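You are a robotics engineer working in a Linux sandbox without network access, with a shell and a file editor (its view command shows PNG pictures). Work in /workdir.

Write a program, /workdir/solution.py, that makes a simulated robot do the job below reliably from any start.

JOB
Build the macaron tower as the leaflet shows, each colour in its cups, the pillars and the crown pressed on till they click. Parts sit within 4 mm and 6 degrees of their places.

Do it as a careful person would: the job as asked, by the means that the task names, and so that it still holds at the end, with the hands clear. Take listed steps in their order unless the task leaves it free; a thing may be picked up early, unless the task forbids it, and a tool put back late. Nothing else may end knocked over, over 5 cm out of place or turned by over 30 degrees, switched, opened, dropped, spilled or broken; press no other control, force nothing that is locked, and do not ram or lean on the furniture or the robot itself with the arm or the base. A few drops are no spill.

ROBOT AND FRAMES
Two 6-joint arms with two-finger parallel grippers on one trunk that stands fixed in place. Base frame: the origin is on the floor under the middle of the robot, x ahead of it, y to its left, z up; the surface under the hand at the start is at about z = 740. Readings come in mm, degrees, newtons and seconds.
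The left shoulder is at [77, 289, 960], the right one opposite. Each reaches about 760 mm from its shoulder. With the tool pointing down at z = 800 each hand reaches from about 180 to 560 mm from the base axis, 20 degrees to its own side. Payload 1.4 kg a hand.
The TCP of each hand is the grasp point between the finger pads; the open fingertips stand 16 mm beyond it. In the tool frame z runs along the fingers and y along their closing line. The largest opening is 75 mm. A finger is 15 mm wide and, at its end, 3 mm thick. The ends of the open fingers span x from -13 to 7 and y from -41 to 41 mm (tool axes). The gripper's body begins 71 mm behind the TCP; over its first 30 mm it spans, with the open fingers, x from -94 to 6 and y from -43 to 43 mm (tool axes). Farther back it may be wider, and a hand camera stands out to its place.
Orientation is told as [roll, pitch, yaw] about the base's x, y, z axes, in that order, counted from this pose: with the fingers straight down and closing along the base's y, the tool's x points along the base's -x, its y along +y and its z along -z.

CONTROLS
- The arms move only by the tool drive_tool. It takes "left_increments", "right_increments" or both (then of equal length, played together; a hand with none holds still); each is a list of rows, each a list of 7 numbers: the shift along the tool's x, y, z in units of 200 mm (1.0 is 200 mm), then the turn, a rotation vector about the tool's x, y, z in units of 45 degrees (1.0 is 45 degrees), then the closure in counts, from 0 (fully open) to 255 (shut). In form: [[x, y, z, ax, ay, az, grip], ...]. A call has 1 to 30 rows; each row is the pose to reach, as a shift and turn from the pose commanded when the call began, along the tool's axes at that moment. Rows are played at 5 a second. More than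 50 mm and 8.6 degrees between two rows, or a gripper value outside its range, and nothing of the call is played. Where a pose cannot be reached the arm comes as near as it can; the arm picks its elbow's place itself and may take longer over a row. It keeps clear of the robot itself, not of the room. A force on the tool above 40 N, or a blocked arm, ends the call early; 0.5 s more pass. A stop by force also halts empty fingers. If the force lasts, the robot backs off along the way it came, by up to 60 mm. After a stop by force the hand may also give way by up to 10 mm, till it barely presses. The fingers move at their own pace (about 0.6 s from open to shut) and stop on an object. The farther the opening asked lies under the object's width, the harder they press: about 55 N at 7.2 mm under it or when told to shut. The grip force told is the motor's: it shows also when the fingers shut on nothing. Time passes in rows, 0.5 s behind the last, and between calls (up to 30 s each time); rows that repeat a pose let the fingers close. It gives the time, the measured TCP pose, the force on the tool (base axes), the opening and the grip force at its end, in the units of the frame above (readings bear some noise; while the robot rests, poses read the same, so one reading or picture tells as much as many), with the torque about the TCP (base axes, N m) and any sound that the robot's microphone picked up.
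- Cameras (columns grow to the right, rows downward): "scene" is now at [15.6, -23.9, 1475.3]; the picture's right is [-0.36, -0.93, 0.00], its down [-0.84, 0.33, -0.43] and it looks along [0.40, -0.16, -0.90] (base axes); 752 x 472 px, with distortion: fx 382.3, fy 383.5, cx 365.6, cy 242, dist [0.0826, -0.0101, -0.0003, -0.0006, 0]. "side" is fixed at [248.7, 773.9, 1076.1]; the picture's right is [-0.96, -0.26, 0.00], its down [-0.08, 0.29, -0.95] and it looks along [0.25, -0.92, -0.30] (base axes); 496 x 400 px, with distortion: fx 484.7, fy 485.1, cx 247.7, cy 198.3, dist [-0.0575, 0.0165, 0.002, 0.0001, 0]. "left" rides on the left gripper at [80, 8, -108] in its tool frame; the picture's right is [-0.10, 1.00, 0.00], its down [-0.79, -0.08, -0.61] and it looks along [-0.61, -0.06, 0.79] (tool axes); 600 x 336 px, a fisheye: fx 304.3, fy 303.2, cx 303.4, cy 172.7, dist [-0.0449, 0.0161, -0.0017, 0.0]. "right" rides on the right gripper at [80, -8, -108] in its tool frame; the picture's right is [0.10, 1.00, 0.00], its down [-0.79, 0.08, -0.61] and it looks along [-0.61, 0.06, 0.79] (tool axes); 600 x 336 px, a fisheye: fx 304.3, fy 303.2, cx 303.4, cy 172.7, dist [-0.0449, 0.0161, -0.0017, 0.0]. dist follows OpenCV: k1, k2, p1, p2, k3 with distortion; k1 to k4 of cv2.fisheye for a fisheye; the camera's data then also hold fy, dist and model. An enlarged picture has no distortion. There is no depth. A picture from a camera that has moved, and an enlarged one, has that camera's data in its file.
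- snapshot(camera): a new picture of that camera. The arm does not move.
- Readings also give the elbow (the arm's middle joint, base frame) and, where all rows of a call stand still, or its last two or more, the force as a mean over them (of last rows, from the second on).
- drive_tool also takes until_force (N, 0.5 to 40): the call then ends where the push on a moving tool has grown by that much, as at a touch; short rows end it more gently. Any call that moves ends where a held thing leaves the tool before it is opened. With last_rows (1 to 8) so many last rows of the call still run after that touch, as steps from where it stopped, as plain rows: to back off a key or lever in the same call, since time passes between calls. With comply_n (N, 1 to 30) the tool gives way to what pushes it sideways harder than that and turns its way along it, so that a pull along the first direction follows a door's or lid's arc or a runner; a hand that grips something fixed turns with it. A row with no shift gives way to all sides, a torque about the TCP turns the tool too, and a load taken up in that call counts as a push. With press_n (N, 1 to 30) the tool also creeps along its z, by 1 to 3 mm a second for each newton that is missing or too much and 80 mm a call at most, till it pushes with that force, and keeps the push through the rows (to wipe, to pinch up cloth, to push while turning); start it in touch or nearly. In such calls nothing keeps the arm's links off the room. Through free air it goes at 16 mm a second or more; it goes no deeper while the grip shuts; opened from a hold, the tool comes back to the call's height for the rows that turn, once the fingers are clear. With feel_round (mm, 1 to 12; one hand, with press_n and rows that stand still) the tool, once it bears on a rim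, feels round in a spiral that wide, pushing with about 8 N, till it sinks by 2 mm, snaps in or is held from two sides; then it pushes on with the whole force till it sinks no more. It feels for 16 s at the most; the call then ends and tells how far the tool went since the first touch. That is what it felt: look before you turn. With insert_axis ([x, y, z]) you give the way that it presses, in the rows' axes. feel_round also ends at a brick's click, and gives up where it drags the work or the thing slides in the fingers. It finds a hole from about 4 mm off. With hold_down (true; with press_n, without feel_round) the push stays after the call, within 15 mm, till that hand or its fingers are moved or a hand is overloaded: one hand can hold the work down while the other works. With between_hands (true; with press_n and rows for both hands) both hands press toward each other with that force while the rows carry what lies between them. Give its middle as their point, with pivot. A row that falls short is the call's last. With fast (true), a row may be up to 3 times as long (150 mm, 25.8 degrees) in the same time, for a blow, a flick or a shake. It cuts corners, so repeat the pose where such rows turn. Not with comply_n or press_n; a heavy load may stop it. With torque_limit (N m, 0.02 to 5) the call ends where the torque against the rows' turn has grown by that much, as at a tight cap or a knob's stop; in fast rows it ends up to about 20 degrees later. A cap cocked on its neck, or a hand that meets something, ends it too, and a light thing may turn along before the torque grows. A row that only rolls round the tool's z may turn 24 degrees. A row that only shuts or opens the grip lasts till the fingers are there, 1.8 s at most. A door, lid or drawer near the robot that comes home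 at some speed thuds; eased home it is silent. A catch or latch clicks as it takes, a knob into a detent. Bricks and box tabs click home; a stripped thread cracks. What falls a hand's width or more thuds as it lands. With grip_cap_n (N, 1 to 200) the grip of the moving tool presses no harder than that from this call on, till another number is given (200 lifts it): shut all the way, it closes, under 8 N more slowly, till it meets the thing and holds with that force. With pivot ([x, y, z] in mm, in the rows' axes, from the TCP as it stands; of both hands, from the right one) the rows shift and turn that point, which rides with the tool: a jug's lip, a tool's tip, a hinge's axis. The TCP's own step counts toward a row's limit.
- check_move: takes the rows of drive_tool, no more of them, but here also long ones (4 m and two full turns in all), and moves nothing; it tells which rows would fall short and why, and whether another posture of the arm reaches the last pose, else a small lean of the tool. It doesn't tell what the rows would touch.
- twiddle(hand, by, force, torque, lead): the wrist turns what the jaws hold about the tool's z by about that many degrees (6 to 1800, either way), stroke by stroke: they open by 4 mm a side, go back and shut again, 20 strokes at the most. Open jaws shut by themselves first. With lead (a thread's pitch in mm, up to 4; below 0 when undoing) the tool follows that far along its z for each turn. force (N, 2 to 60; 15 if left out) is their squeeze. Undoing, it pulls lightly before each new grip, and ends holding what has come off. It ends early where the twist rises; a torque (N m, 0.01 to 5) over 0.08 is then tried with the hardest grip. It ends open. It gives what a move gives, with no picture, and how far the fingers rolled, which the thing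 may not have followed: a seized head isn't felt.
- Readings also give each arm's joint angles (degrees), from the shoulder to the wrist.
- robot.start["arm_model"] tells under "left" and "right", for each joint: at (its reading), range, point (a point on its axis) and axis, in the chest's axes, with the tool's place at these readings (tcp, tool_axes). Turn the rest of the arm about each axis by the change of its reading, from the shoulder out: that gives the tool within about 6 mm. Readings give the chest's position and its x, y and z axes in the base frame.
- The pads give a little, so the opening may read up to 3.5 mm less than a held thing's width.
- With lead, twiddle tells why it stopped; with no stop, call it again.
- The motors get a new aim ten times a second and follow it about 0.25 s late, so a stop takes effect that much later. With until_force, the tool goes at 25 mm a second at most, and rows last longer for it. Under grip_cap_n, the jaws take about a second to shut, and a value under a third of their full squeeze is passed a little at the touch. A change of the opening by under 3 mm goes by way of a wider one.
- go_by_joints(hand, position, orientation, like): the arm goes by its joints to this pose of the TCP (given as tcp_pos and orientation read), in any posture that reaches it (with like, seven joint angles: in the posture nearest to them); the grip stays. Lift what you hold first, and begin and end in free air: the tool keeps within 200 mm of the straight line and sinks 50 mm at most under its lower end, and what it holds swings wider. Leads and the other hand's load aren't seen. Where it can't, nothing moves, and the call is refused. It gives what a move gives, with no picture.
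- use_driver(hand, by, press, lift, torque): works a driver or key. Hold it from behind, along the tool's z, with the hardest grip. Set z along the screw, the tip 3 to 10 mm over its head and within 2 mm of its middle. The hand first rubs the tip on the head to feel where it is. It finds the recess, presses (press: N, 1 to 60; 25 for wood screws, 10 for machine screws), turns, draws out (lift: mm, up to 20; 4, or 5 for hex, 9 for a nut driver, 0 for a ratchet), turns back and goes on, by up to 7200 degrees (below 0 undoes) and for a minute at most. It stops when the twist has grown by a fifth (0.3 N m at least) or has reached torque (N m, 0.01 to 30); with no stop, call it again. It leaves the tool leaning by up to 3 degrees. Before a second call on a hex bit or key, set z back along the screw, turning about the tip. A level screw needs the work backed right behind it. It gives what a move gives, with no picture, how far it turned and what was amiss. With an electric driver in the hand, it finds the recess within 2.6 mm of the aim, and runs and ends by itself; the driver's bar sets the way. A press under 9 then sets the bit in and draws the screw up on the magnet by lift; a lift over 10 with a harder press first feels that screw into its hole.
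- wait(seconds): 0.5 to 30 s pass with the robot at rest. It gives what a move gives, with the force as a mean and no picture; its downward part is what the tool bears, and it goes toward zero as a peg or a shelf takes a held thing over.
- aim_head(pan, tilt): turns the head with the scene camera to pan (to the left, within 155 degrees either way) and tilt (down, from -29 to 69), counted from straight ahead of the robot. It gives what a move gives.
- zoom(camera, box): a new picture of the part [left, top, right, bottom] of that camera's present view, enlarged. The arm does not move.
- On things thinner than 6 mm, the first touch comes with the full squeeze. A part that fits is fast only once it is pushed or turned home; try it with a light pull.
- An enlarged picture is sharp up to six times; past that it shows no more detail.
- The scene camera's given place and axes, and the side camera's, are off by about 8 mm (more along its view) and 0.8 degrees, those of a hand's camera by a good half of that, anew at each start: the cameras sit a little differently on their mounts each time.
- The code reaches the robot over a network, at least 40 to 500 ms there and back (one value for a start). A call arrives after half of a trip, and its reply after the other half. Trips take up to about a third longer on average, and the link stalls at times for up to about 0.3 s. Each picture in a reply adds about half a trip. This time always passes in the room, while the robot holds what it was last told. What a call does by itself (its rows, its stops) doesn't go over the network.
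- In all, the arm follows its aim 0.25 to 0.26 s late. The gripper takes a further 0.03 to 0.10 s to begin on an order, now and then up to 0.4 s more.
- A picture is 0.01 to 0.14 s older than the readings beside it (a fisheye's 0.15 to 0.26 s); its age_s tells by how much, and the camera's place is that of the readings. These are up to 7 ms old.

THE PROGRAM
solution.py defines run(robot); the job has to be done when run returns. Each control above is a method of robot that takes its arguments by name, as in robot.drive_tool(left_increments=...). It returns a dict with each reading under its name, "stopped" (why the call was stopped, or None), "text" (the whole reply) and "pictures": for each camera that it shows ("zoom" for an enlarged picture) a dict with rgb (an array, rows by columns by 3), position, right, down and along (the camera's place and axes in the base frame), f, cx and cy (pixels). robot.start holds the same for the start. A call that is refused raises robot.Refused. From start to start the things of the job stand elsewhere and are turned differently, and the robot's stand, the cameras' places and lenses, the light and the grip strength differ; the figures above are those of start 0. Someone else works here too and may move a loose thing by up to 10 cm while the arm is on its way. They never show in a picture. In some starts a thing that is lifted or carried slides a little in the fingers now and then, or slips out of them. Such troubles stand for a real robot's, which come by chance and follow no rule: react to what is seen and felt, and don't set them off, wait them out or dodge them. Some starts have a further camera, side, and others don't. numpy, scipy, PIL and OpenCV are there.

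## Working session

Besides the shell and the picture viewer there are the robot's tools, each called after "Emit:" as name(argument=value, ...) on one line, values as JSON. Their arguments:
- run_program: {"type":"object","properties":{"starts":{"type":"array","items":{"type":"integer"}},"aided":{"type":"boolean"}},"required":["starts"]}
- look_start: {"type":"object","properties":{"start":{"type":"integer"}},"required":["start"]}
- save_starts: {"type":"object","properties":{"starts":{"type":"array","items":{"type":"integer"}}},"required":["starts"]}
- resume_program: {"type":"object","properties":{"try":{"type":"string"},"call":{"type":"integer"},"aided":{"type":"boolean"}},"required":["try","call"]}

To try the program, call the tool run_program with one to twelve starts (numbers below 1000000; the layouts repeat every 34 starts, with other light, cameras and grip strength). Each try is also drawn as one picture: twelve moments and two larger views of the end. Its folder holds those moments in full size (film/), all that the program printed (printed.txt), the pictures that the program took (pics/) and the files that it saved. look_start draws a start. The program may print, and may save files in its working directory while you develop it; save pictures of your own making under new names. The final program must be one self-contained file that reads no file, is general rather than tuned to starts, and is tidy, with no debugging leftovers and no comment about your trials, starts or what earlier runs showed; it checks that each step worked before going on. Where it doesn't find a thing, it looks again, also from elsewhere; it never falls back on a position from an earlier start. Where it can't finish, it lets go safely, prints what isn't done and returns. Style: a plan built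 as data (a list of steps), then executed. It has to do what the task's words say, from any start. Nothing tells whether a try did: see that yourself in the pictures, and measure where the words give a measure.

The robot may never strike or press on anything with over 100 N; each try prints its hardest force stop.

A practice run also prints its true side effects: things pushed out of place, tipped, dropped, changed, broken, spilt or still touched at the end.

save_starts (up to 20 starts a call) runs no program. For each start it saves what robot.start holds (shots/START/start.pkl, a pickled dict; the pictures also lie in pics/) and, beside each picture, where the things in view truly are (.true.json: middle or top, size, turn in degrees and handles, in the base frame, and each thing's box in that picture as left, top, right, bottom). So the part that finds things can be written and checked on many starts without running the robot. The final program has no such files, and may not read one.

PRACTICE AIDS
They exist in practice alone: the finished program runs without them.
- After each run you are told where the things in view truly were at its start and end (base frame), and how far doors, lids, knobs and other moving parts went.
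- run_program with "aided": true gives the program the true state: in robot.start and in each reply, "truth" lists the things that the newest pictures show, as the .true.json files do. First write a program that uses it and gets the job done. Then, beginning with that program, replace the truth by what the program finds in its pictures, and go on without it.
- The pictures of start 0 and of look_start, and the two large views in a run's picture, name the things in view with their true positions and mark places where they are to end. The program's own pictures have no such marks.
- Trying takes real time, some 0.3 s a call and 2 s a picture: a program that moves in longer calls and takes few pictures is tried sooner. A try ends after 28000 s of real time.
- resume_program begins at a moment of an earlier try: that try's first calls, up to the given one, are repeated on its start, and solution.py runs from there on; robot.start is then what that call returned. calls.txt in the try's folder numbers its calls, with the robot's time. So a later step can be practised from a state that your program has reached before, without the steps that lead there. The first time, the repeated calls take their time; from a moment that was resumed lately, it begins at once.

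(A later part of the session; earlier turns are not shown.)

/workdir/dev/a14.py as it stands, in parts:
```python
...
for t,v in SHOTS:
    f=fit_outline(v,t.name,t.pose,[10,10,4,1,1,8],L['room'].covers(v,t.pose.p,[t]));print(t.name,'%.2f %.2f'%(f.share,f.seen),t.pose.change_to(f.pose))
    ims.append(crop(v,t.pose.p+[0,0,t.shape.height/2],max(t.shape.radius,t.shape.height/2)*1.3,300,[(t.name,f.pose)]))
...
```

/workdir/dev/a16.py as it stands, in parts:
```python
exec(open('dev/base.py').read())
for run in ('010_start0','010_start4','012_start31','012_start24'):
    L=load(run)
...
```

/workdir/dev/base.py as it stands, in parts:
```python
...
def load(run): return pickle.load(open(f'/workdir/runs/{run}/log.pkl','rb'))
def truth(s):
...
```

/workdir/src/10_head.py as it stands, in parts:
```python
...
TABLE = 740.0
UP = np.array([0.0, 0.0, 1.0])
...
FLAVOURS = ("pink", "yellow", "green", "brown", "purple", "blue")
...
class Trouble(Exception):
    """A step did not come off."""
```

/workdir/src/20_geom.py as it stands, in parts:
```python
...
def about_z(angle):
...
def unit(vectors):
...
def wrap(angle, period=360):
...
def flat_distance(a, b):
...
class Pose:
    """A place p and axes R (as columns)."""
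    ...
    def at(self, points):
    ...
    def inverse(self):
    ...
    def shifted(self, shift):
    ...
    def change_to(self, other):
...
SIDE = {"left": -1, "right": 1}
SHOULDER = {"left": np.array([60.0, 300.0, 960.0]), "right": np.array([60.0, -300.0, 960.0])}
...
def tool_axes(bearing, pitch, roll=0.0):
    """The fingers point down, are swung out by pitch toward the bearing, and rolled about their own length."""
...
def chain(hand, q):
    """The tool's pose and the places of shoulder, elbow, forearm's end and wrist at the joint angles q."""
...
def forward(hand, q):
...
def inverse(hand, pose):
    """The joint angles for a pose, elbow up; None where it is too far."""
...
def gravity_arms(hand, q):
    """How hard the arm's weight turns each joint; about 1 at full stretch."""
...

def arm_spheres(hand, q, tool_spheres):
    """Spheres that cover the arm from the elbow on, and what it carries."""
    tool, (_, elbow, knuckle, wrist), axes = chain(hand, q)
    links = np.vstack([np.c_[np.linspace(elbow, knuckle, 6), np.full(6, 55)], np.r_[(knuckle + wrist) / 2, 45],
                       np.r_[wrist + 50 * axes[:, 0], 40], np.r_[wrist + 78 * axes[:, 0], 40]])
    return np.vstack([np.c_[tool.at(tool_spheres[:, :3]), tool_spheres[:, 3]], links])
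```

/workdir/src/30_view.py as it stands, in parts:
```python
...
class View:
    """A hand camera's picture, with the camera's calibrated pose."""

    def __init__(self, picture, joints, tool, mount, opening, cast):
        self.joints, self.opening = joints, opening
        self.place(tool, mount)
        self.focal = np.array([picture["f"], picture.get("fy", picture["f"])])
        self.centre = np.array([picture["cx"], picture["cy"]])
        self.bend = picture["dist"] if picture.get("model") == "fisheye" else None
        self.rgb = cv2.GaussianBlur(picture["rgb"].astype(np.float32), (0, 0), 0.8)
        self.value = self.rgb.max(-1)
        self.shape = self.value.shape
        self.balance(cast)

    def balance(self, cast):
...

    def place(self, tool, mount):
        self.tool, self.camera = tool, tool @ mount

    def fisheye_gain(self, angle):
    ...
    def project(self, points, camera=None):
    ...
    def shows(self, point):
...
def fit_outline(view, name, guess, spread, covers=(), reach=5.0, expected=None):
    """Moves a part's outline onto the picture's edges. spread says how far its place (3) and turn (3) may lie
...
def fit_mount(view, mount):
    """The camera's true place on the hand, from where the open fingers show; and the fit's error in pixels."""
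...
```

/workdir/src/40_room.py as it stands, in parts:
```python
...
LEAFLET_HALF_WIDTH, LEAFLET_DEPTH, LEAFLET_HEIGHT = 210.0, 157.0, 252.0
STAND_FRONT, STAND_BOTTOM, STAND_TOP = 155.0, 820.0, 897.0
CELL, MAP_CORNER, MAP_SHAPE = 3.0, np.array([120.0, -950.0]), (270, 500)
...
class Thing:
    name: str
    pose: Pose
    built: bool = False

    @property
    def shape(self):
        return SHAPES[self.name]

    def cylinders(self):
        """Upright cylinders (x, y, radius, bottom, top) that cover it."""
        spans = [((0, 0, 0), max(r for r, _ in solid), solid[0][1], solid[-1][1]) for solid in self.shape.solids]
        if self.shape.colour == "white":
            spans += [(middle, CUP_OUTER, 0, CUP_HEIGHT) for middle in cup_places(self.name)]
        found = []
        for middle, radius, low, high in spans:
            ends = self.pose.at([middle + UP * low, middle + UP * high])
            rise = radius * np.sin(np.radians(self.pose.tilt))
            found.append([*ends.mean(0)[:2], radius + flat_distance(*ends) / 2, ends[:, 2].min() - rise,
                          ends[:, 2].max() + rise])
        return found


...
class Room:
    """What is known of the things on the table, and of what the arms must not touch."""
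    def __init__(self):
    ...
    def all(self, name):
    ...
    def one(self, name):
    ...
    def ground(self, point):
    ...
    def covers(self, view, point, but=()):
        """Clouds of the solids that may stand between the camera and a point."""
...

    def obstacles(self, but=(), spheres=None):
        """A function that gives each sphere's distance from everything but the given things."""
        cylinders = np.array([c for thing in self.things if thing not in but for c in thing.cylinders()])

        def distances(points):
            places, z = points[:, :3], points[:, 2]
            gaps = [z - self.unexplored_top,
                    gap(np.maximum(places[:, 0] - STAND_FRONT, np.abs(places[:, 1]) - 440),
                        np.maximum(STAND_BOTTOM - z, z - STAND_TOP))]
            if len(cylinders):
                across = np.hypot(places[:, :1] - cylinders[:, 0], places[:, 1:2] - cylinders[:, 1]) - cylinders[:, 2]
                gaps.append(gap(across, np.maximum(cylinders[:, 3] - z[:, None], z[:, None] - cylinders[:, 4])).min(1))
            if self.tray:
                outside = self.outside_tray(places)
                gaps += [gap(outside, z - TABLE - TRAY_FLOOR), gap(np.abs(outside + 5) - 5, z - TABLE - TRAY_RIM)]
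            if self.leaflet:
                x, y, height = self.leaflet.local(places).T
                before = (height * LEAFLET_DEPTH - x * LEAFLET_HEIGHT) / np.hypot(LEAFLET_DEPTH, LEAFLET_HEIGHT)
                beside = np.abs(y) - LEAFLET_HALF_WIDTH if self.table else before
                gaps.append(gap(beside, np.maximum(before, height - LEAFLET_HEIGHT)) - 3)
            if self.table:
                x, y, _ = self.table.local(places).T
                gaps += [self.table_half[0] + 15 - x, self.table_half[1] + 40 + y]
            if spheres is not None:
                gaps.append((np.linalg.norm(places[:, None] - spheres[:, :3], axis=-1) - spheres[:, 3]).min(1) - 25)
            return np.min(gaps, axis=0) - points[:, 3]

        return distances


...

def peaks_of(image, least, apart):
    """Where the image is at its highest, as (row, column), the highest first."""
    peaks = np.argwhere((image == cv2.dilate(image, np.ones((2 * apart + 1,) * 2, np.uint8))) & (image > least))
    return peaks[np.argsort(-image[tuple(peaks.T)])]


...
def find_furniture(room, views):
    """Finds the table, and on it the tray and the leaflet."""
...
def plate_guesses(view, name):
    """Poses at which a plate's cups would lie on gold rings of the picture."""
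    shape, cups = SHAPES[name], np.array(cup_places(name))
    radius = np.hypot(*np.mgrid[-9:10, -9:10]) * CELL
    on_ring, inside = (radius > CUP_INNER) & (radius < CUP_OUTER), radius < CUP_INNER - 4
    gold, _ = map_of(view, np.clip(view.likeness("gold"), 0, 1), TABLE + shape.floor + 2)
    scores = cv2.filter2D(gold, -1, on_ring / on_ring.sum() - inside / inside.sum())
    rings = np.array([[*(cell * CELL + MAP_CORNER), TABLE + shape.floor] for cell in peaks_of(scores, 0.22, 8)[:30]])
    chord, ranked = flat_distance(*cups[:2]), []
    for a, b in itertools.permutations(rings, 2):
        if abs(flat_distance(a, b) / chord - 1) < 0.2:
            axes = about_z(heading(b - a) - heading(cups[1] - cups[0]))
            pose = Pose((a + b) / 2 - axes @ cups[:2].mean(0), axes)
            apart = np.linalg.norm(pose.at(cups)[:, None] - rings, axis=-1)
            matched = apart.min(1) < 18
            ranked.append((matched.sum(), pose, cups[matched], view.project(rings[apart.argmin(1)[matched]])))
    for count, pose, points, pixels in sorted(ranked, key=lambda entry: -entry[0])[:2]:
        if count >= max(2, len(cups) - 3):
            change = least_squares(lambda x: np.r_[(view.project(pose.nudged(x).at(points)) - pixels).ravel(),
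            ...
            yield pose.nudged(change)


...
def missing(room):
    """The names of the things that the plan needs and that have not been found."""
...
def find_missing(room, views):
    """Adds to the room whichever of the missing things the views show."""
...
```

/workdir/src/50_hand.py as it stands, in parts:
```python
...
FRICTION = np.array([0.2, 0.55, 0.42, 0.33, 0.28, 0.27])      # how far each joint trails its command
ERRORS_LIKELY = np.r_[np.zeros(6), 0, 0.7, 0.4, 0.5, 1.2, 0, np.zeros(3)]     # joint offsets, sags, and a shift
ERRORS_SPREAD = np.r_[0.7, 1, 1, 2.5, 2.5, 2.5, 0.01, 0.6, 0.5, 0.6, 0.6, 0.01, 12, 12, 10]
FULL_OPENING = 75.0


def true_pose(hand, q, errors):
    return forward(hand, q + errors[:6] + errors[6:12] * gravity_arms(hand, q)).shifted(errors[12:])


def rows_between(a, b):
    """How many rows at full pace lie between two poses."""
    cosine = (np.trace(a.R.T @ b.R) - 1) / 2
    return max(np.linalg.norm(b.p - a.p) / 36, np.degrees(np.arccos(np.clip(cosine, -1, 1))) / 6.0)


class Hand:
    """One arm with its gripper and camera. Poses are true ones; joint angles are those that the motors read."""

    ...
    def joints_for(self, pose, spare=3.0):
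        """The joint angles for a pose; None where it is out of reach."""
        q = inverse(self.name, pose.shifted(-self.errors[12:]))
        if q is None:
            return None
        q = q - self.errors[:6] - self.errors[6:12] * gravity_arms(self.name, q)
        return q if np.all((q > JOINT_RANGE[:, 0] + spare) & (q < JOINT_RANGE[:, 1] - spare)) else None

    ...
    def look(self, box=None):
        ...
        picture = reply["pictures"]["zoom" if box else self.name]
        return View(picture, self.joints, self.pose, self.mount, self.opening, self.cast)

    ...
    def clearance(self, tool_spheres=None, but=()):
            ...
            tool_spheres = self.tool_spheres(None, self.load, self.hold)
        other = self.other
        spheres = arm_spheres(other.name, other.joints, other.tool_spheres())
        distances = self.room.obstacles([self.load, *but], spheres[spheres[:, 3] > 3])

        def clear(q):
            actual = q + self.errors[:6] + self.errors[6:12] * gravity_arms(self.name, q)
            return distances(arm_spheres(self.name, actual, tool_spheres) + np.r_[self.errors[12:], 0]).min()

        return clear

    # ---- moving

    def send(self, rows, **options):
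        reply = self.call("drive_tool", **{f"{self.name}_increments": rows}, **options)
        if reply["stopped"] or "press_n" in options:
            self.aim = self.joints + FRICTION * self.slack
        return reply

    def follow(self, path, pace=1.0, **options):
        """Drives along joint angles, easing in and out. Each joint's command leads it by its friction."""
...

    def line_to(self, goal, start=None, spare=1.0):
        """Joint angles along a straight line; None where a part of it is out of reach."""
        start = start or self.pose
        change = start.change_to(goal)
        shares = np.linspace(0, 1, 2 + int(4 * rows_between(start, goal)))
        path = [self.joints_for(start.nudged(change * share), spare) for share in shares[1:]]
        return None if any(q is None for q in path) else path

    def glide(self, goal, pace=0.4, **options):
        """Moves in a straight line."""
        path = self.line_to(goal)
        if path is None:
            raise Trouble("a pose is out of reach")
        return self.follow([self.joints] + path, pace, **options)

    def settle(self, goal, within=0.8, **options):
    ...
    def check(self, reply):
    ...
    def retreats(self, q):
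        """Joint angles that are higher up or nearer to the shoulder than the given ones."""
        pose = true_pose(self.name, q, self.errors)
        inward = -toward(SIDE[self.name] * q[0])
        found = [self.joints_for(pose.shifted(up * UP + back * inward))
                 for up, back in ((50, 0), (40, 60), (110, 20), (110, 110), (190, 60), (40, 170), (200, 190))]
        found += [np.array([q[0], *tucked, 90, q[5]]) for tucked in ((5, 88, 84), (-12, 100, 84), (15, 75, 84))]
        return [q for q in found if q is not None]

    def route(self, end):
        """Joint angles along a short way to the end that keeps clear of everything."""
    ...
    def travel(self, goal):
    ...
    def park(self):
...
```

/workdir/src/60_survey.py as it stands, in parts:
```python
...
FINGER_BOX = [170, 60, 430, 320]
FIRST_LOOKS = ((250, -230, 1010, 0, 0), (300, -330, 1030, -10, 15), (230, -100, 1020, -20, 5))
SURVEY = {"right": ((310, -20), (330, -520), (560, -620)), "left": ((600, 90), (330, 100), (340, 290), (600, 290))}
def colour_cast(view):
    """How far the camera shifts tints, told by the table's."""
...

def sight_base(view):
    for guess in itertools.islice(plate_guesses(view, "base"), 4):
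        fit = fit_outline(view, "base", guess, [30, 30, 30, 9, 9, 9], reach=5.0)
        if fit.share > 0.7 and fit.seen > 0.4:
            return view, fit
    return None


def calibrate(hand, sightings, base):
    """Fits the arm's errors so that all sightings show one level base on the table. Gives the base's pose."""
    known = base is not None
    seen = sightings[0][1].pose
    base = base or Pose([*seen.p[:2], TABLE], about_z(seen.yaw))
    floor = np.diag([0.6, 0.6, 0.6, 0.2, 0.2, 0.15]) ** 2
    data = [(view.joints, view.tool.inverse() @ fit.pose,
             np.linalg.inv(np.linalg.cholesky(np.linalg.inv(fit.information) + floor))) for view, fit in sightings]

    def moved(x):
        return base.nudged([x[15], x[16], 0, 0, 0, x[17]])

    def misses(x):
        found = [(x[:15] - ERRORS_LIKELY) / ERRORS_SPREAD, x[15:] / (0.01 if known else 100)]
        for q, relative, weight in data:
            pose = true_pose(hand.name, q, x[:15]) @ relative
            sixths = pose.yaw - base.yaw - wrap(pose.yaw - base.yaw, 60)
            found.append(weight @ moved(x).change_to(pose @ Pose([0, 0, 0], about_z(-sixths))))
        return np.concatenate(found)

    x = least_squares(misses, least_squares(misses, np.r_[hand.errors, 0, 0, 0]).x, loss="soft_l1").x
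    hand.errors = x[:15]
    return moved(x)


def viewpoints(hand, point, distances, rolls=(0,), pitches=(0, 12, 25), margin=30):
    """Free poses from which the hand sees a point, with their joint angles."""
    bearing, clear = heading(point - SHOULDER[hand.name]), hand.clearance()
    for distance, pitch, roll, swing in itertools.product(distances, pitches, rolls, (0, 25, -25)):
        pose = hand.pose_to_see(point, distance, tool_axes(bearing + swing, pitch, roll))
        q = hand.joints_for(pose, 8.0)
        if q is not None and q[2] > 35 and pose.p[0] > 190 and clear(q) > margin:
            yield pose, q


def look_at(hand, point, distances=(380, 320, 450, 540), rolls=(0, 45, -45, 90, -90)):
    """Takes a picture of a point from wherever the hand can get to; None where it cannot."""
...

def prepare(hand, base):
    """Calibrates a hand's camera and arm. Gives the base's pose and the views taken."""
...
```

```bash
cd /workdir && python3 - <<'E'
import re
def sub(p,*pairs):
    s=open(p).read()
    for a,b in pairs:
        assert a in s,(p,a)
        s=s.replace(a,b)
    open(p,'w').write(s)
def cut(p,a,b,new):
    s=open(p).read();i=s.index(a);j=s.index(b,i) if b else len(s);open(p,'w').write(s[:i]+new+s[j:])
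open('dev/ed.py','w').write('''
def sub(p,*pairs):
    p='/workdir/src/'+p;s=open(p).read()
    for a,b in pairs:
        assert a in s,(p,a)
        s=s.replace(a,b)
    open(p,'w').write(s)
def cut(p,a,b,new):
    p='/workdir/src/'+p;s=open(p).read();i=s.index(a);j=s.index(b,i+1) if b else len(s);open(p,'w').write(s[:i]+new+s[j:])
''')
exec(open('dev/ed.py').read())
cut('20_geom.py','def arm_spheres',None,'''def arm_spheres(hand, q, tool_spheres):
    """Spheres that cover the tool, the links from the elbow on, and the shoulder with the upper arm."""
    tool, (shoulder, elbow, knuckle, wrist), axes = chain(hand, q)
    links = np.vstack([np.c_[np.linspace(elbow, knuckle, 6), np.full(6, 55)], np.r_[(knuckle + wrist) / 2, 45],
                       np.r_[wrist + 50 * axes[:, 0], 40], np.r_[wrist + 78 * axes[:, 0], 40]])
    root = np.vstack([np.r_[SHOULDER[hand] - 40 * UP, 60], np.c_[np.linspace(shoulder, elbow, 7)[:4], [62, 55, 50, 50]]])
    return np.c_[tool.at(tool_spheres[:, :3]), tool_spheres[:, 3]], links, root


def apart(spheres, others):
    """Each sphere's distance from the nearest of the others."""
    return (np.linalg.norm(spheres[:, None, :3] - others[:, :3], axis=-1) - others[:, 3]).min(1) - spheres[:, 3]


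''')
sub('40_room.py',("def obstacles(self, but=(), spheres=None):","def obstacles(self, but=()):"),
('''            if spheres is not None:
                gaps.append((np.linalg.norm(places[:, None] - spheres[:, :3], axis=-1) - spheres[:, 3]).min(1) - 25)
''',''),("            gaps = [z - self.unexplored_top,\n","            gaps = [z - self.unexplored_top, np.hypot(places[:, 0], places[:, 1]) - MAST_RADIUS,\n"),
("STAND_FRONT, STAND_BOTTOM, STAND_TOP = 155.0, 820.0, 897.0","STAND_FRONT, STAND_BOTTOM, STAND_TOP, MAST_RADIUS = 155.0, 820.0, 897.0, 60.0"),
("apart = np.linalg.norm(pose.at(cups)","offs = np.linalg.norm(pose.at(cups)"),("apart.min(1) < 18","offs.min(1) < 18"),("apart.argmin(1)","offs.argmin(1)"),
("def peaks_of(image, least, apart)","def peaks_of(image, least, spacing)"),("(2 * apart + 1,)","(2 * spacing + 1,)"))
cut('50_hand.py','ERRORS_LIKELY','def rows_between','''FULL_OPENING = 75.0
# An arm's errors: six joint offsets, six sags under its weight, a shift of the whole arm and one of the gripper.
ERRORS_LIKELY = np.r_[np.zeros(6), 0, 0.7, 0.4, 0.5, 1.0, 0, np.zeros(6)]
ERRORS_SPREAD = np.r_[1.5, 1, 1, 2.5, 2.5, 2.5, 0.01, 0.6, 0.5, 0.6, 0.6, 0.01, 12, 12, 10, 2, 1, 2]


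def true_joints(hand, q, errors):
    return q + errors[:6] + errors[6:12] * gravity_arms(hand, q)


def true_pose(hand, q, errors):
    return forward(hand, true_joints(hand, q, errors)).shifted(errors[12:15]) @ Pose(errors[15:])


''')
sub('50_hand.py',('''        q = inverse(self.name, pose.shifted(-self.errors[12:]))
        if q is None:
            return None
        q = q - self.errors[:6] - self.errors[6:12] * gravity_arms(self.name, q)
''','''        q = inverse(self.name, pose.shifted(-self.errors[12:15]) @ Pose(-self.errors[15:]))
        if q is None:
            return None
        q = 2 * q - true_joints(self.name, q, self.errors)
'''),
('''        if reply["stopped"] or "press_n" in options:''','''        if "out of reach" in reply["text"]:
            reply = {**reply, "stopped": reply["stopped"] or "a row fell short"}
        if reply["stopped"] or "press_n" in options:'''),
("((5, 88, 84), (-12, 100, 84), (15, 75, 84))","((5, 88, 79), (-12, 102, 79), (15, 75, 79))"),
('''    def line_to(self, goal, start=None, spare=1.0):
        """Joint angles along a straight line; None where a part of it is out of reach."""
        start = start or self.pose
        change = start.change_to(goal)
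        shares = np.linspace(0, 1, 2 + int(4 * rows_between(start, goal)))
        path = [self.joints_for(start.nudged(change * share), spare) for share in shares[1:]]
        return None if any(q is None for q in path) else path

''',''),
('''        path = self.line_to(goal)
        if path is None:
            raise Trouble("a pose is out of reach")
        return self.follow([self.joints] + path, pace, **options)
''','''        start = self.pose
        shares = np.linspace(0, 1, 2 + int(4 * rows_between(start, goal)))[1:]
        path = [self.joints_for(start.nudged(start.change_to(goal) * share), 1.5) for share in shares]
        if path[-1] is None:
            raise Trouble("a pose is out of reach")
        return self.follow([self.joints] + [q for q in path if q is not None], pace, **options)
'''),
('''        found = [self.joints_for(pose.shifted(up * UP + back * inward))''','''        found = [self.joints_for(pose.shifted(up * UP + back * inward), 6.0)'''))
cut('50_hand.py','        other = self.other','    # ---- moving','''        other = self.other
        others = np.vstack(arm_spheres(other.name, other.joints, other.tool_spheres()))
        others = others[others[:, 3] > 3] + [0, 0, 0, 25]
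        distances, shift = self.room.obstacles([self.load, *but]), np.r_[self.errors[12:15], 0]
        tool_spheres = tool_spheres + np.r_[self.errors[15:], 0]

        def clear(q):
            tool, links, root = arm_spheres(self.name, true_joints(self.name, q, self.errors), tool_spheres)
            spheres = np.vstack([tool, links]) + shift
            return min(distances(spheres).min(), apart(spheres[::2], others).min(), apart(tool, root).min())

        return clear

''')
sub('30_view.py',('''    def __init__(self, picture, joints, tool, mount, opening, cast):
        self.joints, self.opening = joints, opening
        self.place(tool, mount)
''','''    def __init__(self, picture, hand):
        self.hand, self.joints, self.opening = hand, hand.joints, hand.opening
        self.place()
'''),("        self.balance(cast)\n","        self.balance(hand.cast)\n"),
('''    def place(self, tool, mount):
        self.tool, self.camera = tool, tool @ mount
''','''    def place(self):
        self.tool = self.hand.pose_at(self.joints)
        self.camera = self.tool @ self.hand.mount
'''))
sub('50_hand.py',("View(picture, self.joints, self.pose, self.mount, self.opening, self.cast)","View(picture, self)"),
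('''    @property
    def pose(self):
        return true_pose(self.name, self.joints, self.errors)
''','''    def pose_at(self, q):
        return true_pose(self.name, q, self.errors)

    @property
    def pose(self):
        return self.pose_at(self.joints)
'''),("pose = true_pose(self.name, q, self.errors)\n        inward","pose = self.pose_at(q)\n        inward"))
cut('60_survey.py','def sight_base','def viewpoints','''def sight_base(view):
    for guess in plate_guesses(view, "base"):
        fit = fit_outline(view, "base", guess, [30, 30, 30, 9, 9, 9], reach=5.0)
        if fit.share > 0.7 and fit.seen > 0.4:
            return fit
    return None


def sightings_of(room, views):
    """Each thing's place in each view that shows it well."""
    for view, thing in itertools.product(views, room.things):
        if view.shows(thing.pose.p):
            spread = [30, 30, 30, 9, 9, 9] if thing.shape.colour == "white" else [30, 30, 30, 1, 1, 1]
            fit = fit_outline(view, thing.name, thing.pose, spread, room.covers(view, thing.pose.p, [thing]), 8.0)
            if fit.share > 0.7 and fit.seen > 0.5:
                yield view, thing, fit


def calibrate(room, sightings, views):
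    """Fits the arms' errors and the things' places so that all sightings agree and show things standing level."""
    hands = list({view.hand.name: view.hand for view, _, _ in sightings}.values())
    things = list({id(thing): thing for _, thing, _ in sightings}.values())
    size = len(ERRORS_LIKELY)
    data = []
    for view, thing, fit in sightings:
        white = thing.shape.colour == "white"
        floor = [0.7, 0.7, 0.7, 0.2, 0.2, 0.15] if white else [1, 1, 1, 2, 2, 90]
        doubt = np.linalg.inv(fit.information + 1e-4 * np.eye(6)) + np.diag(floor) ** 2
        sight = unit(fit.pose.p - view.camera.p)
        doubt[:3, :3] += np.outer(sight, sight) * (0.004 if white else 0.03) ** 2 * np.sum((fit.pose.p - view.camera.p) ** 2)
        data.append((view, thing, view.tool.inverse() @ fit.pose, np.linalg.inv(np.linalg.cholesky(doubt))))
    for width in (30, 6, 3, 3):
        slopes = {}
        for view in views:
            view.place()
            nudged = (true_pose(view.hand.name, view.joints, view.hand.errors + way) for way in 0.01 * np.eye(size))
            slopes[id(view)] = np.array([view.tool.change_to(pose) for pose in nudged]).T / 0.01
        spread = np.r_[np.tile(ERRORS_SPREAD, len(hands)), np.tile([100, 100, 100, 100], len(things))]
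        spread[size * len(hands) + 2::4] = [1.5 if thing.name in FLAVOURS else 0.3 for thing in things]
        matrix = [np.diag(1 / spread)]
        misses = [np.r_[np.concatenate([ERRORS_LIKELY - hand.errors for hand in hands]),
                        np.ravel([[0, 0, room.ground(t.pose.p) - t.pose.p[2], 0] for t in things])] / spread]
        for view, thing, relative, weight in data:
            pose, slope = view.tool @ relative, slopes[id(view)]
            yaw = pose.yaw - wrap(pose.yaw - thing.pose.yaw, 360 / max(len(thing.shape.cups), 1))
            miss = weight @ pose.change_to(Pose(thing.pose.p, about_z(yaw)))
            row = np.zeros((6, len(spread)))
            first = size * hands.index(view.hand)
            row[:, first:first + size] = slope
            row[:3, first:first + size] += np.cross(np.radians(slope[3:].T), pose.p - view.tool.p).T
            row[[0, 1, 2, 5], size * len(hands) + 4 * things.index(thing) + np.arange(4)] = -1
            trust = (1 + miss @ miss / width ** 2) ** -0.5
            matrix.append(trust * weight @ row)
            misses.append(trust * miss)
        change = np.linalg.lstsq(np.vstack(matrix), np.concatenate(misses), rcond=None)[0]
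        for index, hand in enumerate(hands):
            hand.errors = hand.errors + change[size * index:size * (index + 1)]
        for thing, (x, y, z, yaw) in zip(things, change[size * len(hands):].reshape(-1, 4)):
            thing.pose = thing.pose.nudged([x, y, z, 0, 0, yaw])
    for view in views:
        view.place()


''')
cut('60_survey.py','def prepare',None,'''def prepare(hand, sightings, views):
    """Calibrates a hand's camera and, by sightings of the base, its arm."""
    room = hand.room
    if room.things:
        poses = [pose for pose, _ in viewpoints(hand, room.one("base").pose.p, (400, 460, 540), pitches=(15, 30, 40))]
    else:
        poses = [Pose([x, y, z], tool_axes(bearing, pitch)) for x, y, z, bearing, pitch in FIRST_LOOKS]
    for index, pose in enumerate(poses[:5]):
        hand.travel(pose)
        if index == 0:
            hand.mount, error = fit_mount(hand.look(FINGER_BOX), hand.mount)
            if error > 2:
                raise Trouble(f"the {hand.name} camera does not show the fingers")
        view = hand.look()
        hand.cast = hand.cast + colour_cast(view)
        view.balance(hand.cast)
        views.append(view)
        fit = sight_base(view)
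        if fit:
            break
    else:
        raise Trouble("the base is not to be seen")
    if not room.things:
        room.things.append(Thing("base", Pose([*fit.pose.p[:2], TABLE], about_z(fit.pose.yaw))))
        room.leaflet = Pose([fit.pose.p[0] + 90, 0, TABLE])
    base = room.one("base")
    sightings.append((view, base, fit))
    calibrate(room, sightings, views)
    options = list(viewpoints(hand, base.pose.p, (260, 330, 400, 480), (-85, -45, 0, 45, 85), (-12, 5, 22, 38)))
    visited = [view.joints]
    for _ in range(min(len(options), 5)):
        visited.append(max((q for _, q in options), key=lambda q: min(
            np.linalg.norm((q - other) * [1.5, 1, 1, 1, 1.5, 0.4]) for other in visited)))
    for q in sorted(visited[1:], key=lambda q: q[5]):
        hand.check(hand.follow(hand.route(q)))
        views.append(hand.look())
        fit = sight_base(views[-1])
        if fit:
            sightings.append((views[-1], base, fit))
    calibrate(room, sightings, views)


def survey(room, hands):
    """Calibrates both hands and finds everything on the table."""
    sightings, views = [], []
    hands["left"].park()
    for hand in hands["right"], hands["left"]:
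        prepare(hand, sightings, views)
        views += filter(None, [look_at(hand, np.array([x, y, TABLE])) for x, y in SURVEY[hand.name]])
        hand.park()
    for _ in range(2):
        find_furniture(room, views)
        find_missing(room, views)
        calibrate(room, list(sightings_of(room, views)), views)
    find_furniture(room, views)
    room.unexplored_top = TABLE
    return views


''')
E
cat > dev/off.py <<'E'
exec(open('/workdir/dev/rp.py').read())
def unpack(p): return {**p,'rgb':cv2.imdecode(np.frombuffer(p['rgb'],'u1'),1)} if isinstance(p['rgb'],bytes) else p
def offline(run,last=None):
    """Runs the survey's computations on the pictures of a logged try."""
    L=load(run);rd=dict(L[0]['r']);room=Room();H={h:Hand(None,h,rd,room) for h in SIDE};H['left'].other,H['right'].other=H['right'],H['left']
    views=[];shots=[];S=[];seen=set()
    for i,e in enumerate(L[1:],1):
        rd.update({k:v for k,v in e['r'].items() if k.startswith(('left_','right_'))})
        if e['c'] in('zoom','snapshot'):
            h=e['k']['camera'];hand=H[h];v=View(unpack(list(e['r']['pictures'].values())[0]),hand);v.call=i
            if e['k'].get('box')==FINGER_BOX and h not in seen: hand.mount,err=fit_mount(v,hand.mount)
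            elif e['c']=='snapshot' and (last is None or i<=last):
                if h not in seen: hand.cast=colour_cast(v);v.balance(hand.cast);seen.add(h)
                views.append(v);f=sight_base(v)
                if f:
                    if not room.things: room.things.append(Thing('base',Pose([*f.pose.p[:2],TABLE],about_z(f.pose.yaw))))
                    S.append((v,room.things[0],f));calibrate(room,S,views) if sum(s[0].hand is hand for s in S) in(1,5) else 0
            else: shots.append(v)
    calibrate(room,S,views)
    for _ in range(2):
        find_furniture(room,views);find_missing(room,views);S=list(sightings_of(room,views));calibrate(room,S,views)
    find_furniture(room,views);room.unexplored_top=TABLE
    for v in shots: v.place()
    return room,H,views,shots,S
def versus(room,s):
    T=truth(s);P=[(min((t for t in room.things if t.name==n),key=lambda t:flat_distance(t.pose.p,p.p)).pose.p,p.p,n) for n,p in T if room.all(n)]
    A,B=np.array([p[0] for p in P]),np.array([p[1] for p in P])
    x=least_squares(lambda x:((A-A.mean(0))@about_z(x[2]).T+A.mean(0)+[x[0],x[1],0]-B)[:,:2].ravel(),np.zeros(3),loss='soft_l1')
    return x.x,x.fun.reshape(-1,2),[p[2] for p in P]
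E
cat > dev/a15.py <<'E'
exec(open('dev/off.py').read())
t=time.time();room,H,views,shots,S=offline('012_start31');print(time.time()-t,len(S),dict(missing(room)))
for h in H: print(h,H[h].errors)
g,r,n=versus(room,31);print(g,r.T)
for v in shots:
    t=min(room.things,key=lambda t:np.linalg.norm(v.project(t.pose.p+[0,0,t.shape.height/2])-[300,160]))
    f=fit_outline(v,t.name,t.pose,[10,10,10,1,1,8],room.covers(v,t.pose.p,[t]));print(t.name,'%.2f %.2f'%(f.share,f.seen),t.pose.change_to(f.pose))
E
python3 dev/a15.py
```

```text
15.322833061218262 152 {'long pillar': 1}
left [-0.03 -1.2   0.96  0.3  -0.35  3.15 -0.    1.36  0.72  0.69  0.69  0.    2.31  4.37  5.06 -0.09  0.2   0.98]
right [-0.29 -0.52  0.6  -0.64 -3.41  1.99 -0.    0.88  0.96  1.2  -0.12 -0.   -2.33 -4.37  4.35 -3.03 -0.28 -1.56]
[ 8.94 -4.51 -0.23] [[ 0.47  0.08 -1.54  1.27  0.32  0.   -0.85  0.65 -2.91  0.18  0.18 -0.28  0.19  0.23 -0.45  0.21]
 [-0.74 -0.06  3.55 -0.23 -0.29  0.07 -0.55  0.01 -0.4   0.56 -0.29  0.3   0.41 -0.04  0.63 -0.43]]
base 1.00 0.96 [-0.72  0.17  1.97  0.07  0.83  0.18]
base 0.98 0.95 [-3.19 -0.83  1.57  0.68  0.93  0.03]
large tier 0.99 0.99 [ 0.82  0.69  0.38  0.75  0.87 -0.11]
large tier 0.99 1.00 [-0.74  3.4   2.13  0.45  0.62 -0.13]
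large tier 0.98 0.98 [ 0.2   2.42  2.17  0.04  0.94 -0.2 ]
small tier 0.97 0.97 [ 2.08  0.3   0.65  0.64  0.48 -0.08]
small tier 1.00 1.00 [-0.84  2.62  1.05  0.67  0.76 -0.13]
small tier 0.97 1.00 [ 0.66 -1.26  1.12 -0.01  0.54 -0.59]
crown 0.88 1.00 [-0.7   1.72  5.31  0.06 -0.02  0.99]
crown 0.76 1.00 [-3.03  2.34  6.16 -0.84 -0.41 -0.82]
crown 0.80 1.00 [-3.67  2.33  8.54 -0.17  0.78  0.14]
short pillar 0.64 1.00 [ 1.53  1.17 -2.4   0.07  0.08  0.05]
short pillar 0.96 1.00 [-2.26 -0.12  0.03  0.24  0.71 -2.7 ]
short pillar 0.75 1.00 [-2.01  1.74  0.03 -0.23  0.34 -1.27]
purple 0.99 1.00 [-1.87  0.98  4.46 -0.02 -0.1   0.2 ]
purple 0.99 1.00 [-4.17 -0.96  4.2  -0.21  0.19 -0.04]
purple 0.97 1.00 [-4.3  -1.7   6.25 -0.18  0.2  -0.67]
```

```bash
cd /workdir && ls && wc -l src/* dev/* && cat build.sh && cat src/10_head.py src/20_geom.py
```

```text
__pycache__
build.sh
dev
pics
runs
shots
solution.py
src
start0
     85 src/10_head.py
    178 src/20_geom.py
    271 src/30_view.py
    284 src/40_room.py
    215 src/50_hand.py
    157 src/60_survey.py
     13 dev/a1.py
     20 dev/a10.py
     15 dev/a11.py
     19 dev/a12.py
      8 dev/a13.py
      7 dev/a14.py
      7 dev/a15.py
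     14 dev/a16.py
      8 dev/a2.py
     32 dev/a3.py
      7 dev/a4.py
     49 dev/a5.py
     26 dev/a6.py
     22 dev/a7.py
      6 dev/a8.py
     17 dev/a9.py
     18 dev/base.py
    156 dev/cal.pkl
    761 dev/cal0.pkl
     10 dev/calls.py
     21 dev/e1.py
     22 dev/e2.py
     20 dev/e3.py
     26 dev/e4.py
     17 dev/e5.py
      9 dev/ed.py
      1 dev/fing.pkl
     26 dev/kin0.py
     16 dev/l010.py
  11845 dev/leaflet.png
     62 dev/lib0.py
     48 dev/m0.png
     27 dev/m1.png
     27 dev/m4.png
     29 dev/off.py
     16 dev/reach.py
     23 dev/rp.py
   6603 dev/s1.png
     12 dev/sheet.py
     13 dev/summ.py
   7041 dev/t.png
   7599 dev/t2.png
     14 dev/tile.py
     83 dev/vis0.py
     47 dev/wrap.py
  36052 total
#!/bin/sh
# usage: build.sh [dev/tail.py]
cd /workdir
if [ -n "$1" ]; then cat src/*.py dev/wrap.py "$1" > solution.py; else cat src/*.py > solution.py; fi
python3 -m py_compile solution.py && wc -l solution.py
"""Builds the macaron tower that the leaflet shows.

Each hand camera is calibrated against its own fingers, and each arm against the tower's base. Things are
found by colour and then located by fitting their outlines. The right hand builds; whatever lies beyond its
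easy reach is first brought nearer. Lengths are in mm and angles in degrees.
"""
import functools
import itertools
from collections import Counter
from dataclasses import dataclass

import cv2
import numpy as np
from scipy.ndimage import distance_transform_edt, map_coordinates
from scipy.optimize import least_squares
from scipy.spatial.transform import Rotation

# ---------------------------------------------------------------------------------------------- the job

# The leaflet's steps. A cup's angle is counted round the tower, as in the leaflet's view from above.
PLAN = [
    ("fill", "pink", "base", 0), ("fill", "yellow", "base", 60), ("fill", "pink", "base", 120),
    ("fill", "yellow", "base", 180), ("fill", "pink", "base", 240), ("fill", "yellow", "base", 300),
    ("press", "long pillar", "base"),
    ("stack", "large tier", "long pillar"),
    ("fill", "green", "large tier", 45), ("fill", "brown", "large tier", 135),
    ("fill", "green", "large tier", 225), ("fill", "brown", "large tier", 315),
    ("press", "short pillar", "large tier"),
    ("stack", "small tier", "short pillar"),
    ("fill", "purple", "small tier", 30), ("fill", "purple", "small tier", 150),
    ("fill", "purple", "small tier", 270),
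    ("press", "crown", "small tier"),
    ("fill", "blue", "crown", 0),
]

TABLE = 740.0
UP = np.array([0.0, 0.0, 1.0])


@dataclass(frozen=True)
class Shape:
    """A round part. Its origin is the middle of its underside; a solid is a list of (radius, height)."""
    colour: str
    solids: tuple
    cups: tuple = ()
    cup_circle: float = 0.0
    floor: float = 0.0

    @property
    def radius(self):
        return max(r for solid in self.solids for r, _ in solid)

    @property
    def height(self):
        return max(z for solid in self.solids for _, z in solid)


def cylinder(radius, low, high, bevel=0.7):
    return (radius, low), (radius, high - bevel), (radius - bevel, high)


def pillar(body):
    return Shape("gold", (cylinder(13, 0, body), cylinder(8, body, body + 22, 1.2),
                          cylinder(6, body + 22, body + 36, 1.2)))


CUP_INNER, CUP_LIP, CUP_OUTER, CUP_HEIGHT = 17.3, 22.5, 23.7, 5.0
MACARON = ((11, 0.2), (16, 1.8), (19, 4.3), (20.3, 8), (20.3, 18), (19, 21.7), (16, 24.2), (11, 25.6), (3, 26))
FLAVOURS = ("pink", "yellow", "green", "brown", "purple", "blue")
SHAPES = {
    "base": Shape("white", (cylinder(99, 0, 18, 2), cylinder(15.5, 18, 30), cylinder(6, 30, 44, 1.2)),
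                  (0, 60, 120, 180, 240, 300), 68.0, 18.0),
    "large tier": Shape("white", (cylinder(80, 0, 4), cylinder(15, 4, 22)), (45, 135, 225, 315), 52.0, 4.0),
    "small tier": Shape("white", (cylinder(70, 0, 4), cylinder(15, 4, 22)), (30, 150, 270), 42.0, 4.0),
    "long pillar": pillar(50),
    "short pillar": pillar(36),
    "crown": Shape("gold", (cylinder(13, 0, 28), ((15, 28), (24, 33), (24, 38))), (0,), 0.0, 33.0),
    **{flavour: Shape(flavour, (MACARON,)) for flavour in FLAVOURS},
}


class Trouble(Exception):
    """A step did not come off."""


# ---------------------------------------------------------------------------------------------- geometry

def turn(vector):
    """The rotation matrix of a rotation vector."""
    return Rotation.from_rotvec(vector, degrees=True).as_matrix()


def turn_of(matrix):
    return Rotation.from_matrix(matrix).as_rotvec(degrees=True)


def about_x(angle):
    c, s = np.cos(np.radians(angle)), np.sin(np.radians(angle))
    return np.array([[1, 0, 0], [0, c, -s], [0, s, c]])


def about_y(angle):
    c, s = np.cos(np.radians(angle)), np.sin(np.radians(angle))
    return np.array([[c, 0, s], [0, 1, 0], [-s, 0, c]])


def about_z(angle):
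    c, s = np.cos(np.radians(angle)), np.sin(np.radians(angle))
    return np.array([[c, -s, 0], [s, c, 0], [0, 0, 1]])


def unit(vectors):
    return vectors / (np.linalg.norm(vectors, axis=-1, keepdims=True) + 1e-12)


def heading(vector):
    return np.degrees(np.arctan2(vector[1], vector[0]))


def toward(angle):
    return about_z(angle)[:, 0]


def wrap(angle, period=360):
    return (angle + period / 2) % period - period / 2


def flat_distance(a, b):
    return float(np.hypot(a[0] - b[0], a[1] - b[1]))


def circle(count):
    angles = np.linspace(0, 2 * np.pi, count, endpoint=False)
    return np.stack([np.cos(angles), np.sin(angles), 0 * angles], -1)


class Pose:
    """A place p and axes R (as columns)."""

    def __init__(self, p, R=None):
        self.p = np.array(p, float)
        self.R = np.eye(3) if R is None else R

    def __matmul__(self, other):
        return Pose(self.at(other.p), self.R @ other.R)

    def at(self, points):
        return np.asarray(points, float) @ self.R.T + self.p

    def local(self, points):
        return (np.asarray(points, float) - self.p) @ self.R

    def inverse(self):
        return Pose(-self.p @ self.R, self.R.T)

    def shifted(self, shift):
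        return Pose(self.p + shift, self.R)

    def nudged(self, change):
        return Pose(self.p + change[:3], turn(change[3:6]) @ self.R)

    def change_to(self, other):
        return np.r_[other.p - self.p, turn_of(other.R @ self.R.T)]

    @property
    def yaw(self):
        return heading(self.R[:, 0])

    @property
    def tilt(self):
        return np.degrees(np.arccos(np.clip(self.R[2, 2], -1, 1)))


# ---------------------------------------------------------------------------------------------- the arms' joints

TOOL_DOWN = np.diag([-1.0, 1.0, -1.0])
SIDE = {"left": -1, "right": 1}
SHOULDER = {"left": np.array([60.0, 300.0, 960.0]), "right": np.array([60.0, -300.0, 960.0])}
UPPER_ARM, FOREARM, WRIST = 264.0, np.array([245.0, 0.0, 60.0]), 74.0
WRIST_TO_TCP = np.array([44.0, 0.0, 166.3])
JOINT_RANGE = np.array([[-148, 173], [-88, 118], [2, 175], [-88, 88], [2, 178], [-118, 118]])


def tool_axes(bearing, pitch, roll=0.0):
    """The fingers point down, are swung out by pitch toward the bearing, and rolled about their own length."""
    return about_z(bearing) @ about_y(-pitch) @ about_z(roll) @ TOOL_DOWN


def chain(hand, q):
    """The tool's pose and the places of shoulder, elbow, forearm's end and wrist at the joint angles q."""
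    side = SIDE[hand]
    plane = about_z(side * q[0])
    shoulder = SHOULDER[hand] + 20 * plane[:, 0]
    elbow = shoulder + UPPER_ARM * (plane @ about_y(q[1]))[:, 2]
    knuckle = elbow + plane @ about_y(q[1] + q[2] - 90) @ FOREARM
    axes = plane @ about_y(q[1] + q[2] + q[3] - 180)
    wrist = knuckle - WRIST * axes[:, 2]
    tool = axes @ about_x(-side * (q[4] - 90)) @ about_z(-side * q[5]) @ TOOL_DOWN
    return Pose(wrist + tool @ WRIST_TO_TCP, tool), (shoulder, elbow, knuckle, wrist), axes


def forward(hand, q):
    return chain(hand, q)[0]


def inverse(hand, pose):
    """The joint angles for a pose, elbow up; None where it is too far."""
    side = SIDE[hand]
    wrist = pose.at(-WRIST_TO_TCP) - SHOULDER[hand]
    bearing = heading(wrist)
    m = about_z(-bearing) @ pose.R @ TOOL_DOWN
    pitch = np.arctan2(m[0, 2], m[2, 2])
    swing, spin = np.degrees([np.arcsin(-m[1, 2]), np.arctan2(m[1, 0], m[1, 1])])
    out, up = np.hypot(wrist[0], wrist[1]) - 20 + WRIST * np.sin(pitch), wrist[2] + WRIST * np.cos(pitch)
    span, fore = np.hypot(out, up), np.linalg.norm(FOREARM)
    if not 60 < span < UPPER_ARM + fore:
        return None
    lift = np.arctan2(out, up) - np.arccos((UPPER_ARM ** 2 + span ** 2 - fore ** 2) / (2 * UPPER_ARM * span))
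    bend = (np.pi - np.arccos((UPPER_ARM ** 2 + fore ** 2 - span ** 2) / (2 * UPPER_ARM * fore))
            + np.arctan2(FOREARM[2], FOREARM[0]))
    lift, bend, pitch = np.degrees([lift, bend, pitch])
    return np.array([side * bearing, lift, bend, pitch + 180 - lift - bend, 90 - side * swing, -side * spin])


def gravity_arms(hand, q):
    """How hard the arm's weight turns each joint; about 1 at full stretch."""
    tool, joints, axes = chain(hand, q)
    middles = np.vstack([(np.array(joints[:-1]) + joints[1:]) / 2, tool.at([-44, 0, -110])])
    masses = np.array([1.4, 1.2, 0.7, 0.8])
    moments = np.array([masses[k:] @ (middles[k:] - joint) for k, joint in enumerate(joints)])
    torques = moments[:, [1, 0, 2]] * [-1, 1, 0]
    return np.r_[0, torques[:3] @ axes[:, 1] / [1500, 650, 130], -SIDE[hand] * torques[3] @ axes[:, 0] / 45, 0]


def gripper_spheres(opening):
    """Spheres (x, y, z, radius) that cover the gripper and its camera, in tool axes."""
    front = [(7, 0, 16), (7, 3, 16), (7, 0, 8), (7, 4.5, 8), (7, 0, 0), (7, 6, 0), (7, 7, -8), (7, 0, -16),
             (7, 10, -16), (7, 13, -24), (7, 0, -32), (7, 17, -32), (7, 27, -46), (7, 0, -48), (7, 28, -62)]
    back = [(-1, 3, 16), (-8, 0, 16), (-8, 3, 16), (-15, 2, 8), (-22, 3, 0), (-22, 7, -12), (-30, 3, -9),
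            (-38, 4, -18), (-25, 14, -32), (-47, 5, -27), (-57, 6, -36), (-35, 24, -52), (-75, 10, -46),
            (-65, 24, -54), (-94, 0, -52), (-94, 22, -54)]
    finger = np.c_[np.array(front + back) + [0, opening / 2, 0], np.zeros(len(front + back))]
    finger[:, 3] = np.clip(-0.08 * finger[:, 2], 0, 4)
    palm = [(x, y, -86, 20) for x in (-78, -44, -10) for y in (-28, 0, 28)]
    barrel = [(-44, 0, z, 35) for z in (-115, -145, -175)]
    rod = [(x, 0, -119, 8) for x in (0, 15, 30, 45, 60)]
    return np.vstack([finger, finger * [1, -1, 1, 1], palm, barrel, rod])


def arm_spheres(hand, q, tool_spheres):
    """Spheres that cover the tool, the links from the elbow on, and the shoulder with the upper arm."""
    tool, (shoulder, elbow, knuckle, wrist), axes = chain(hand, q)
    links = np.vstack([np.c_[np.linspace(elbow, knuckle, 6), np.full(6, 55)], np.r_[(knuckle + wrist) / 2, 45],
                       np.r_[wrist + 50 * axes[:, 0], 40], np.r_[wrist + 78 * axes[:, 0], 40]])
    root = np.vstack([np.r_[SHOULDER[hand] - 40 * UP, 60], np.c_[np.linspace(shoulder, elbow, 7)[:4], [62, 55, 50, 50]]])
    return np.c_[tool.at(tool_spheres[:, :3]), tool_spheres[:, 3]], links, root


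def apart(spheres, others):
    """Each sphere's distance from the nearest of the others."""
    return (np.linalg.norm(spheres[:, None, :3] - others[:, :3], axis=-1) - others[:, 3]).min(1) - spheres[:, 3]
```

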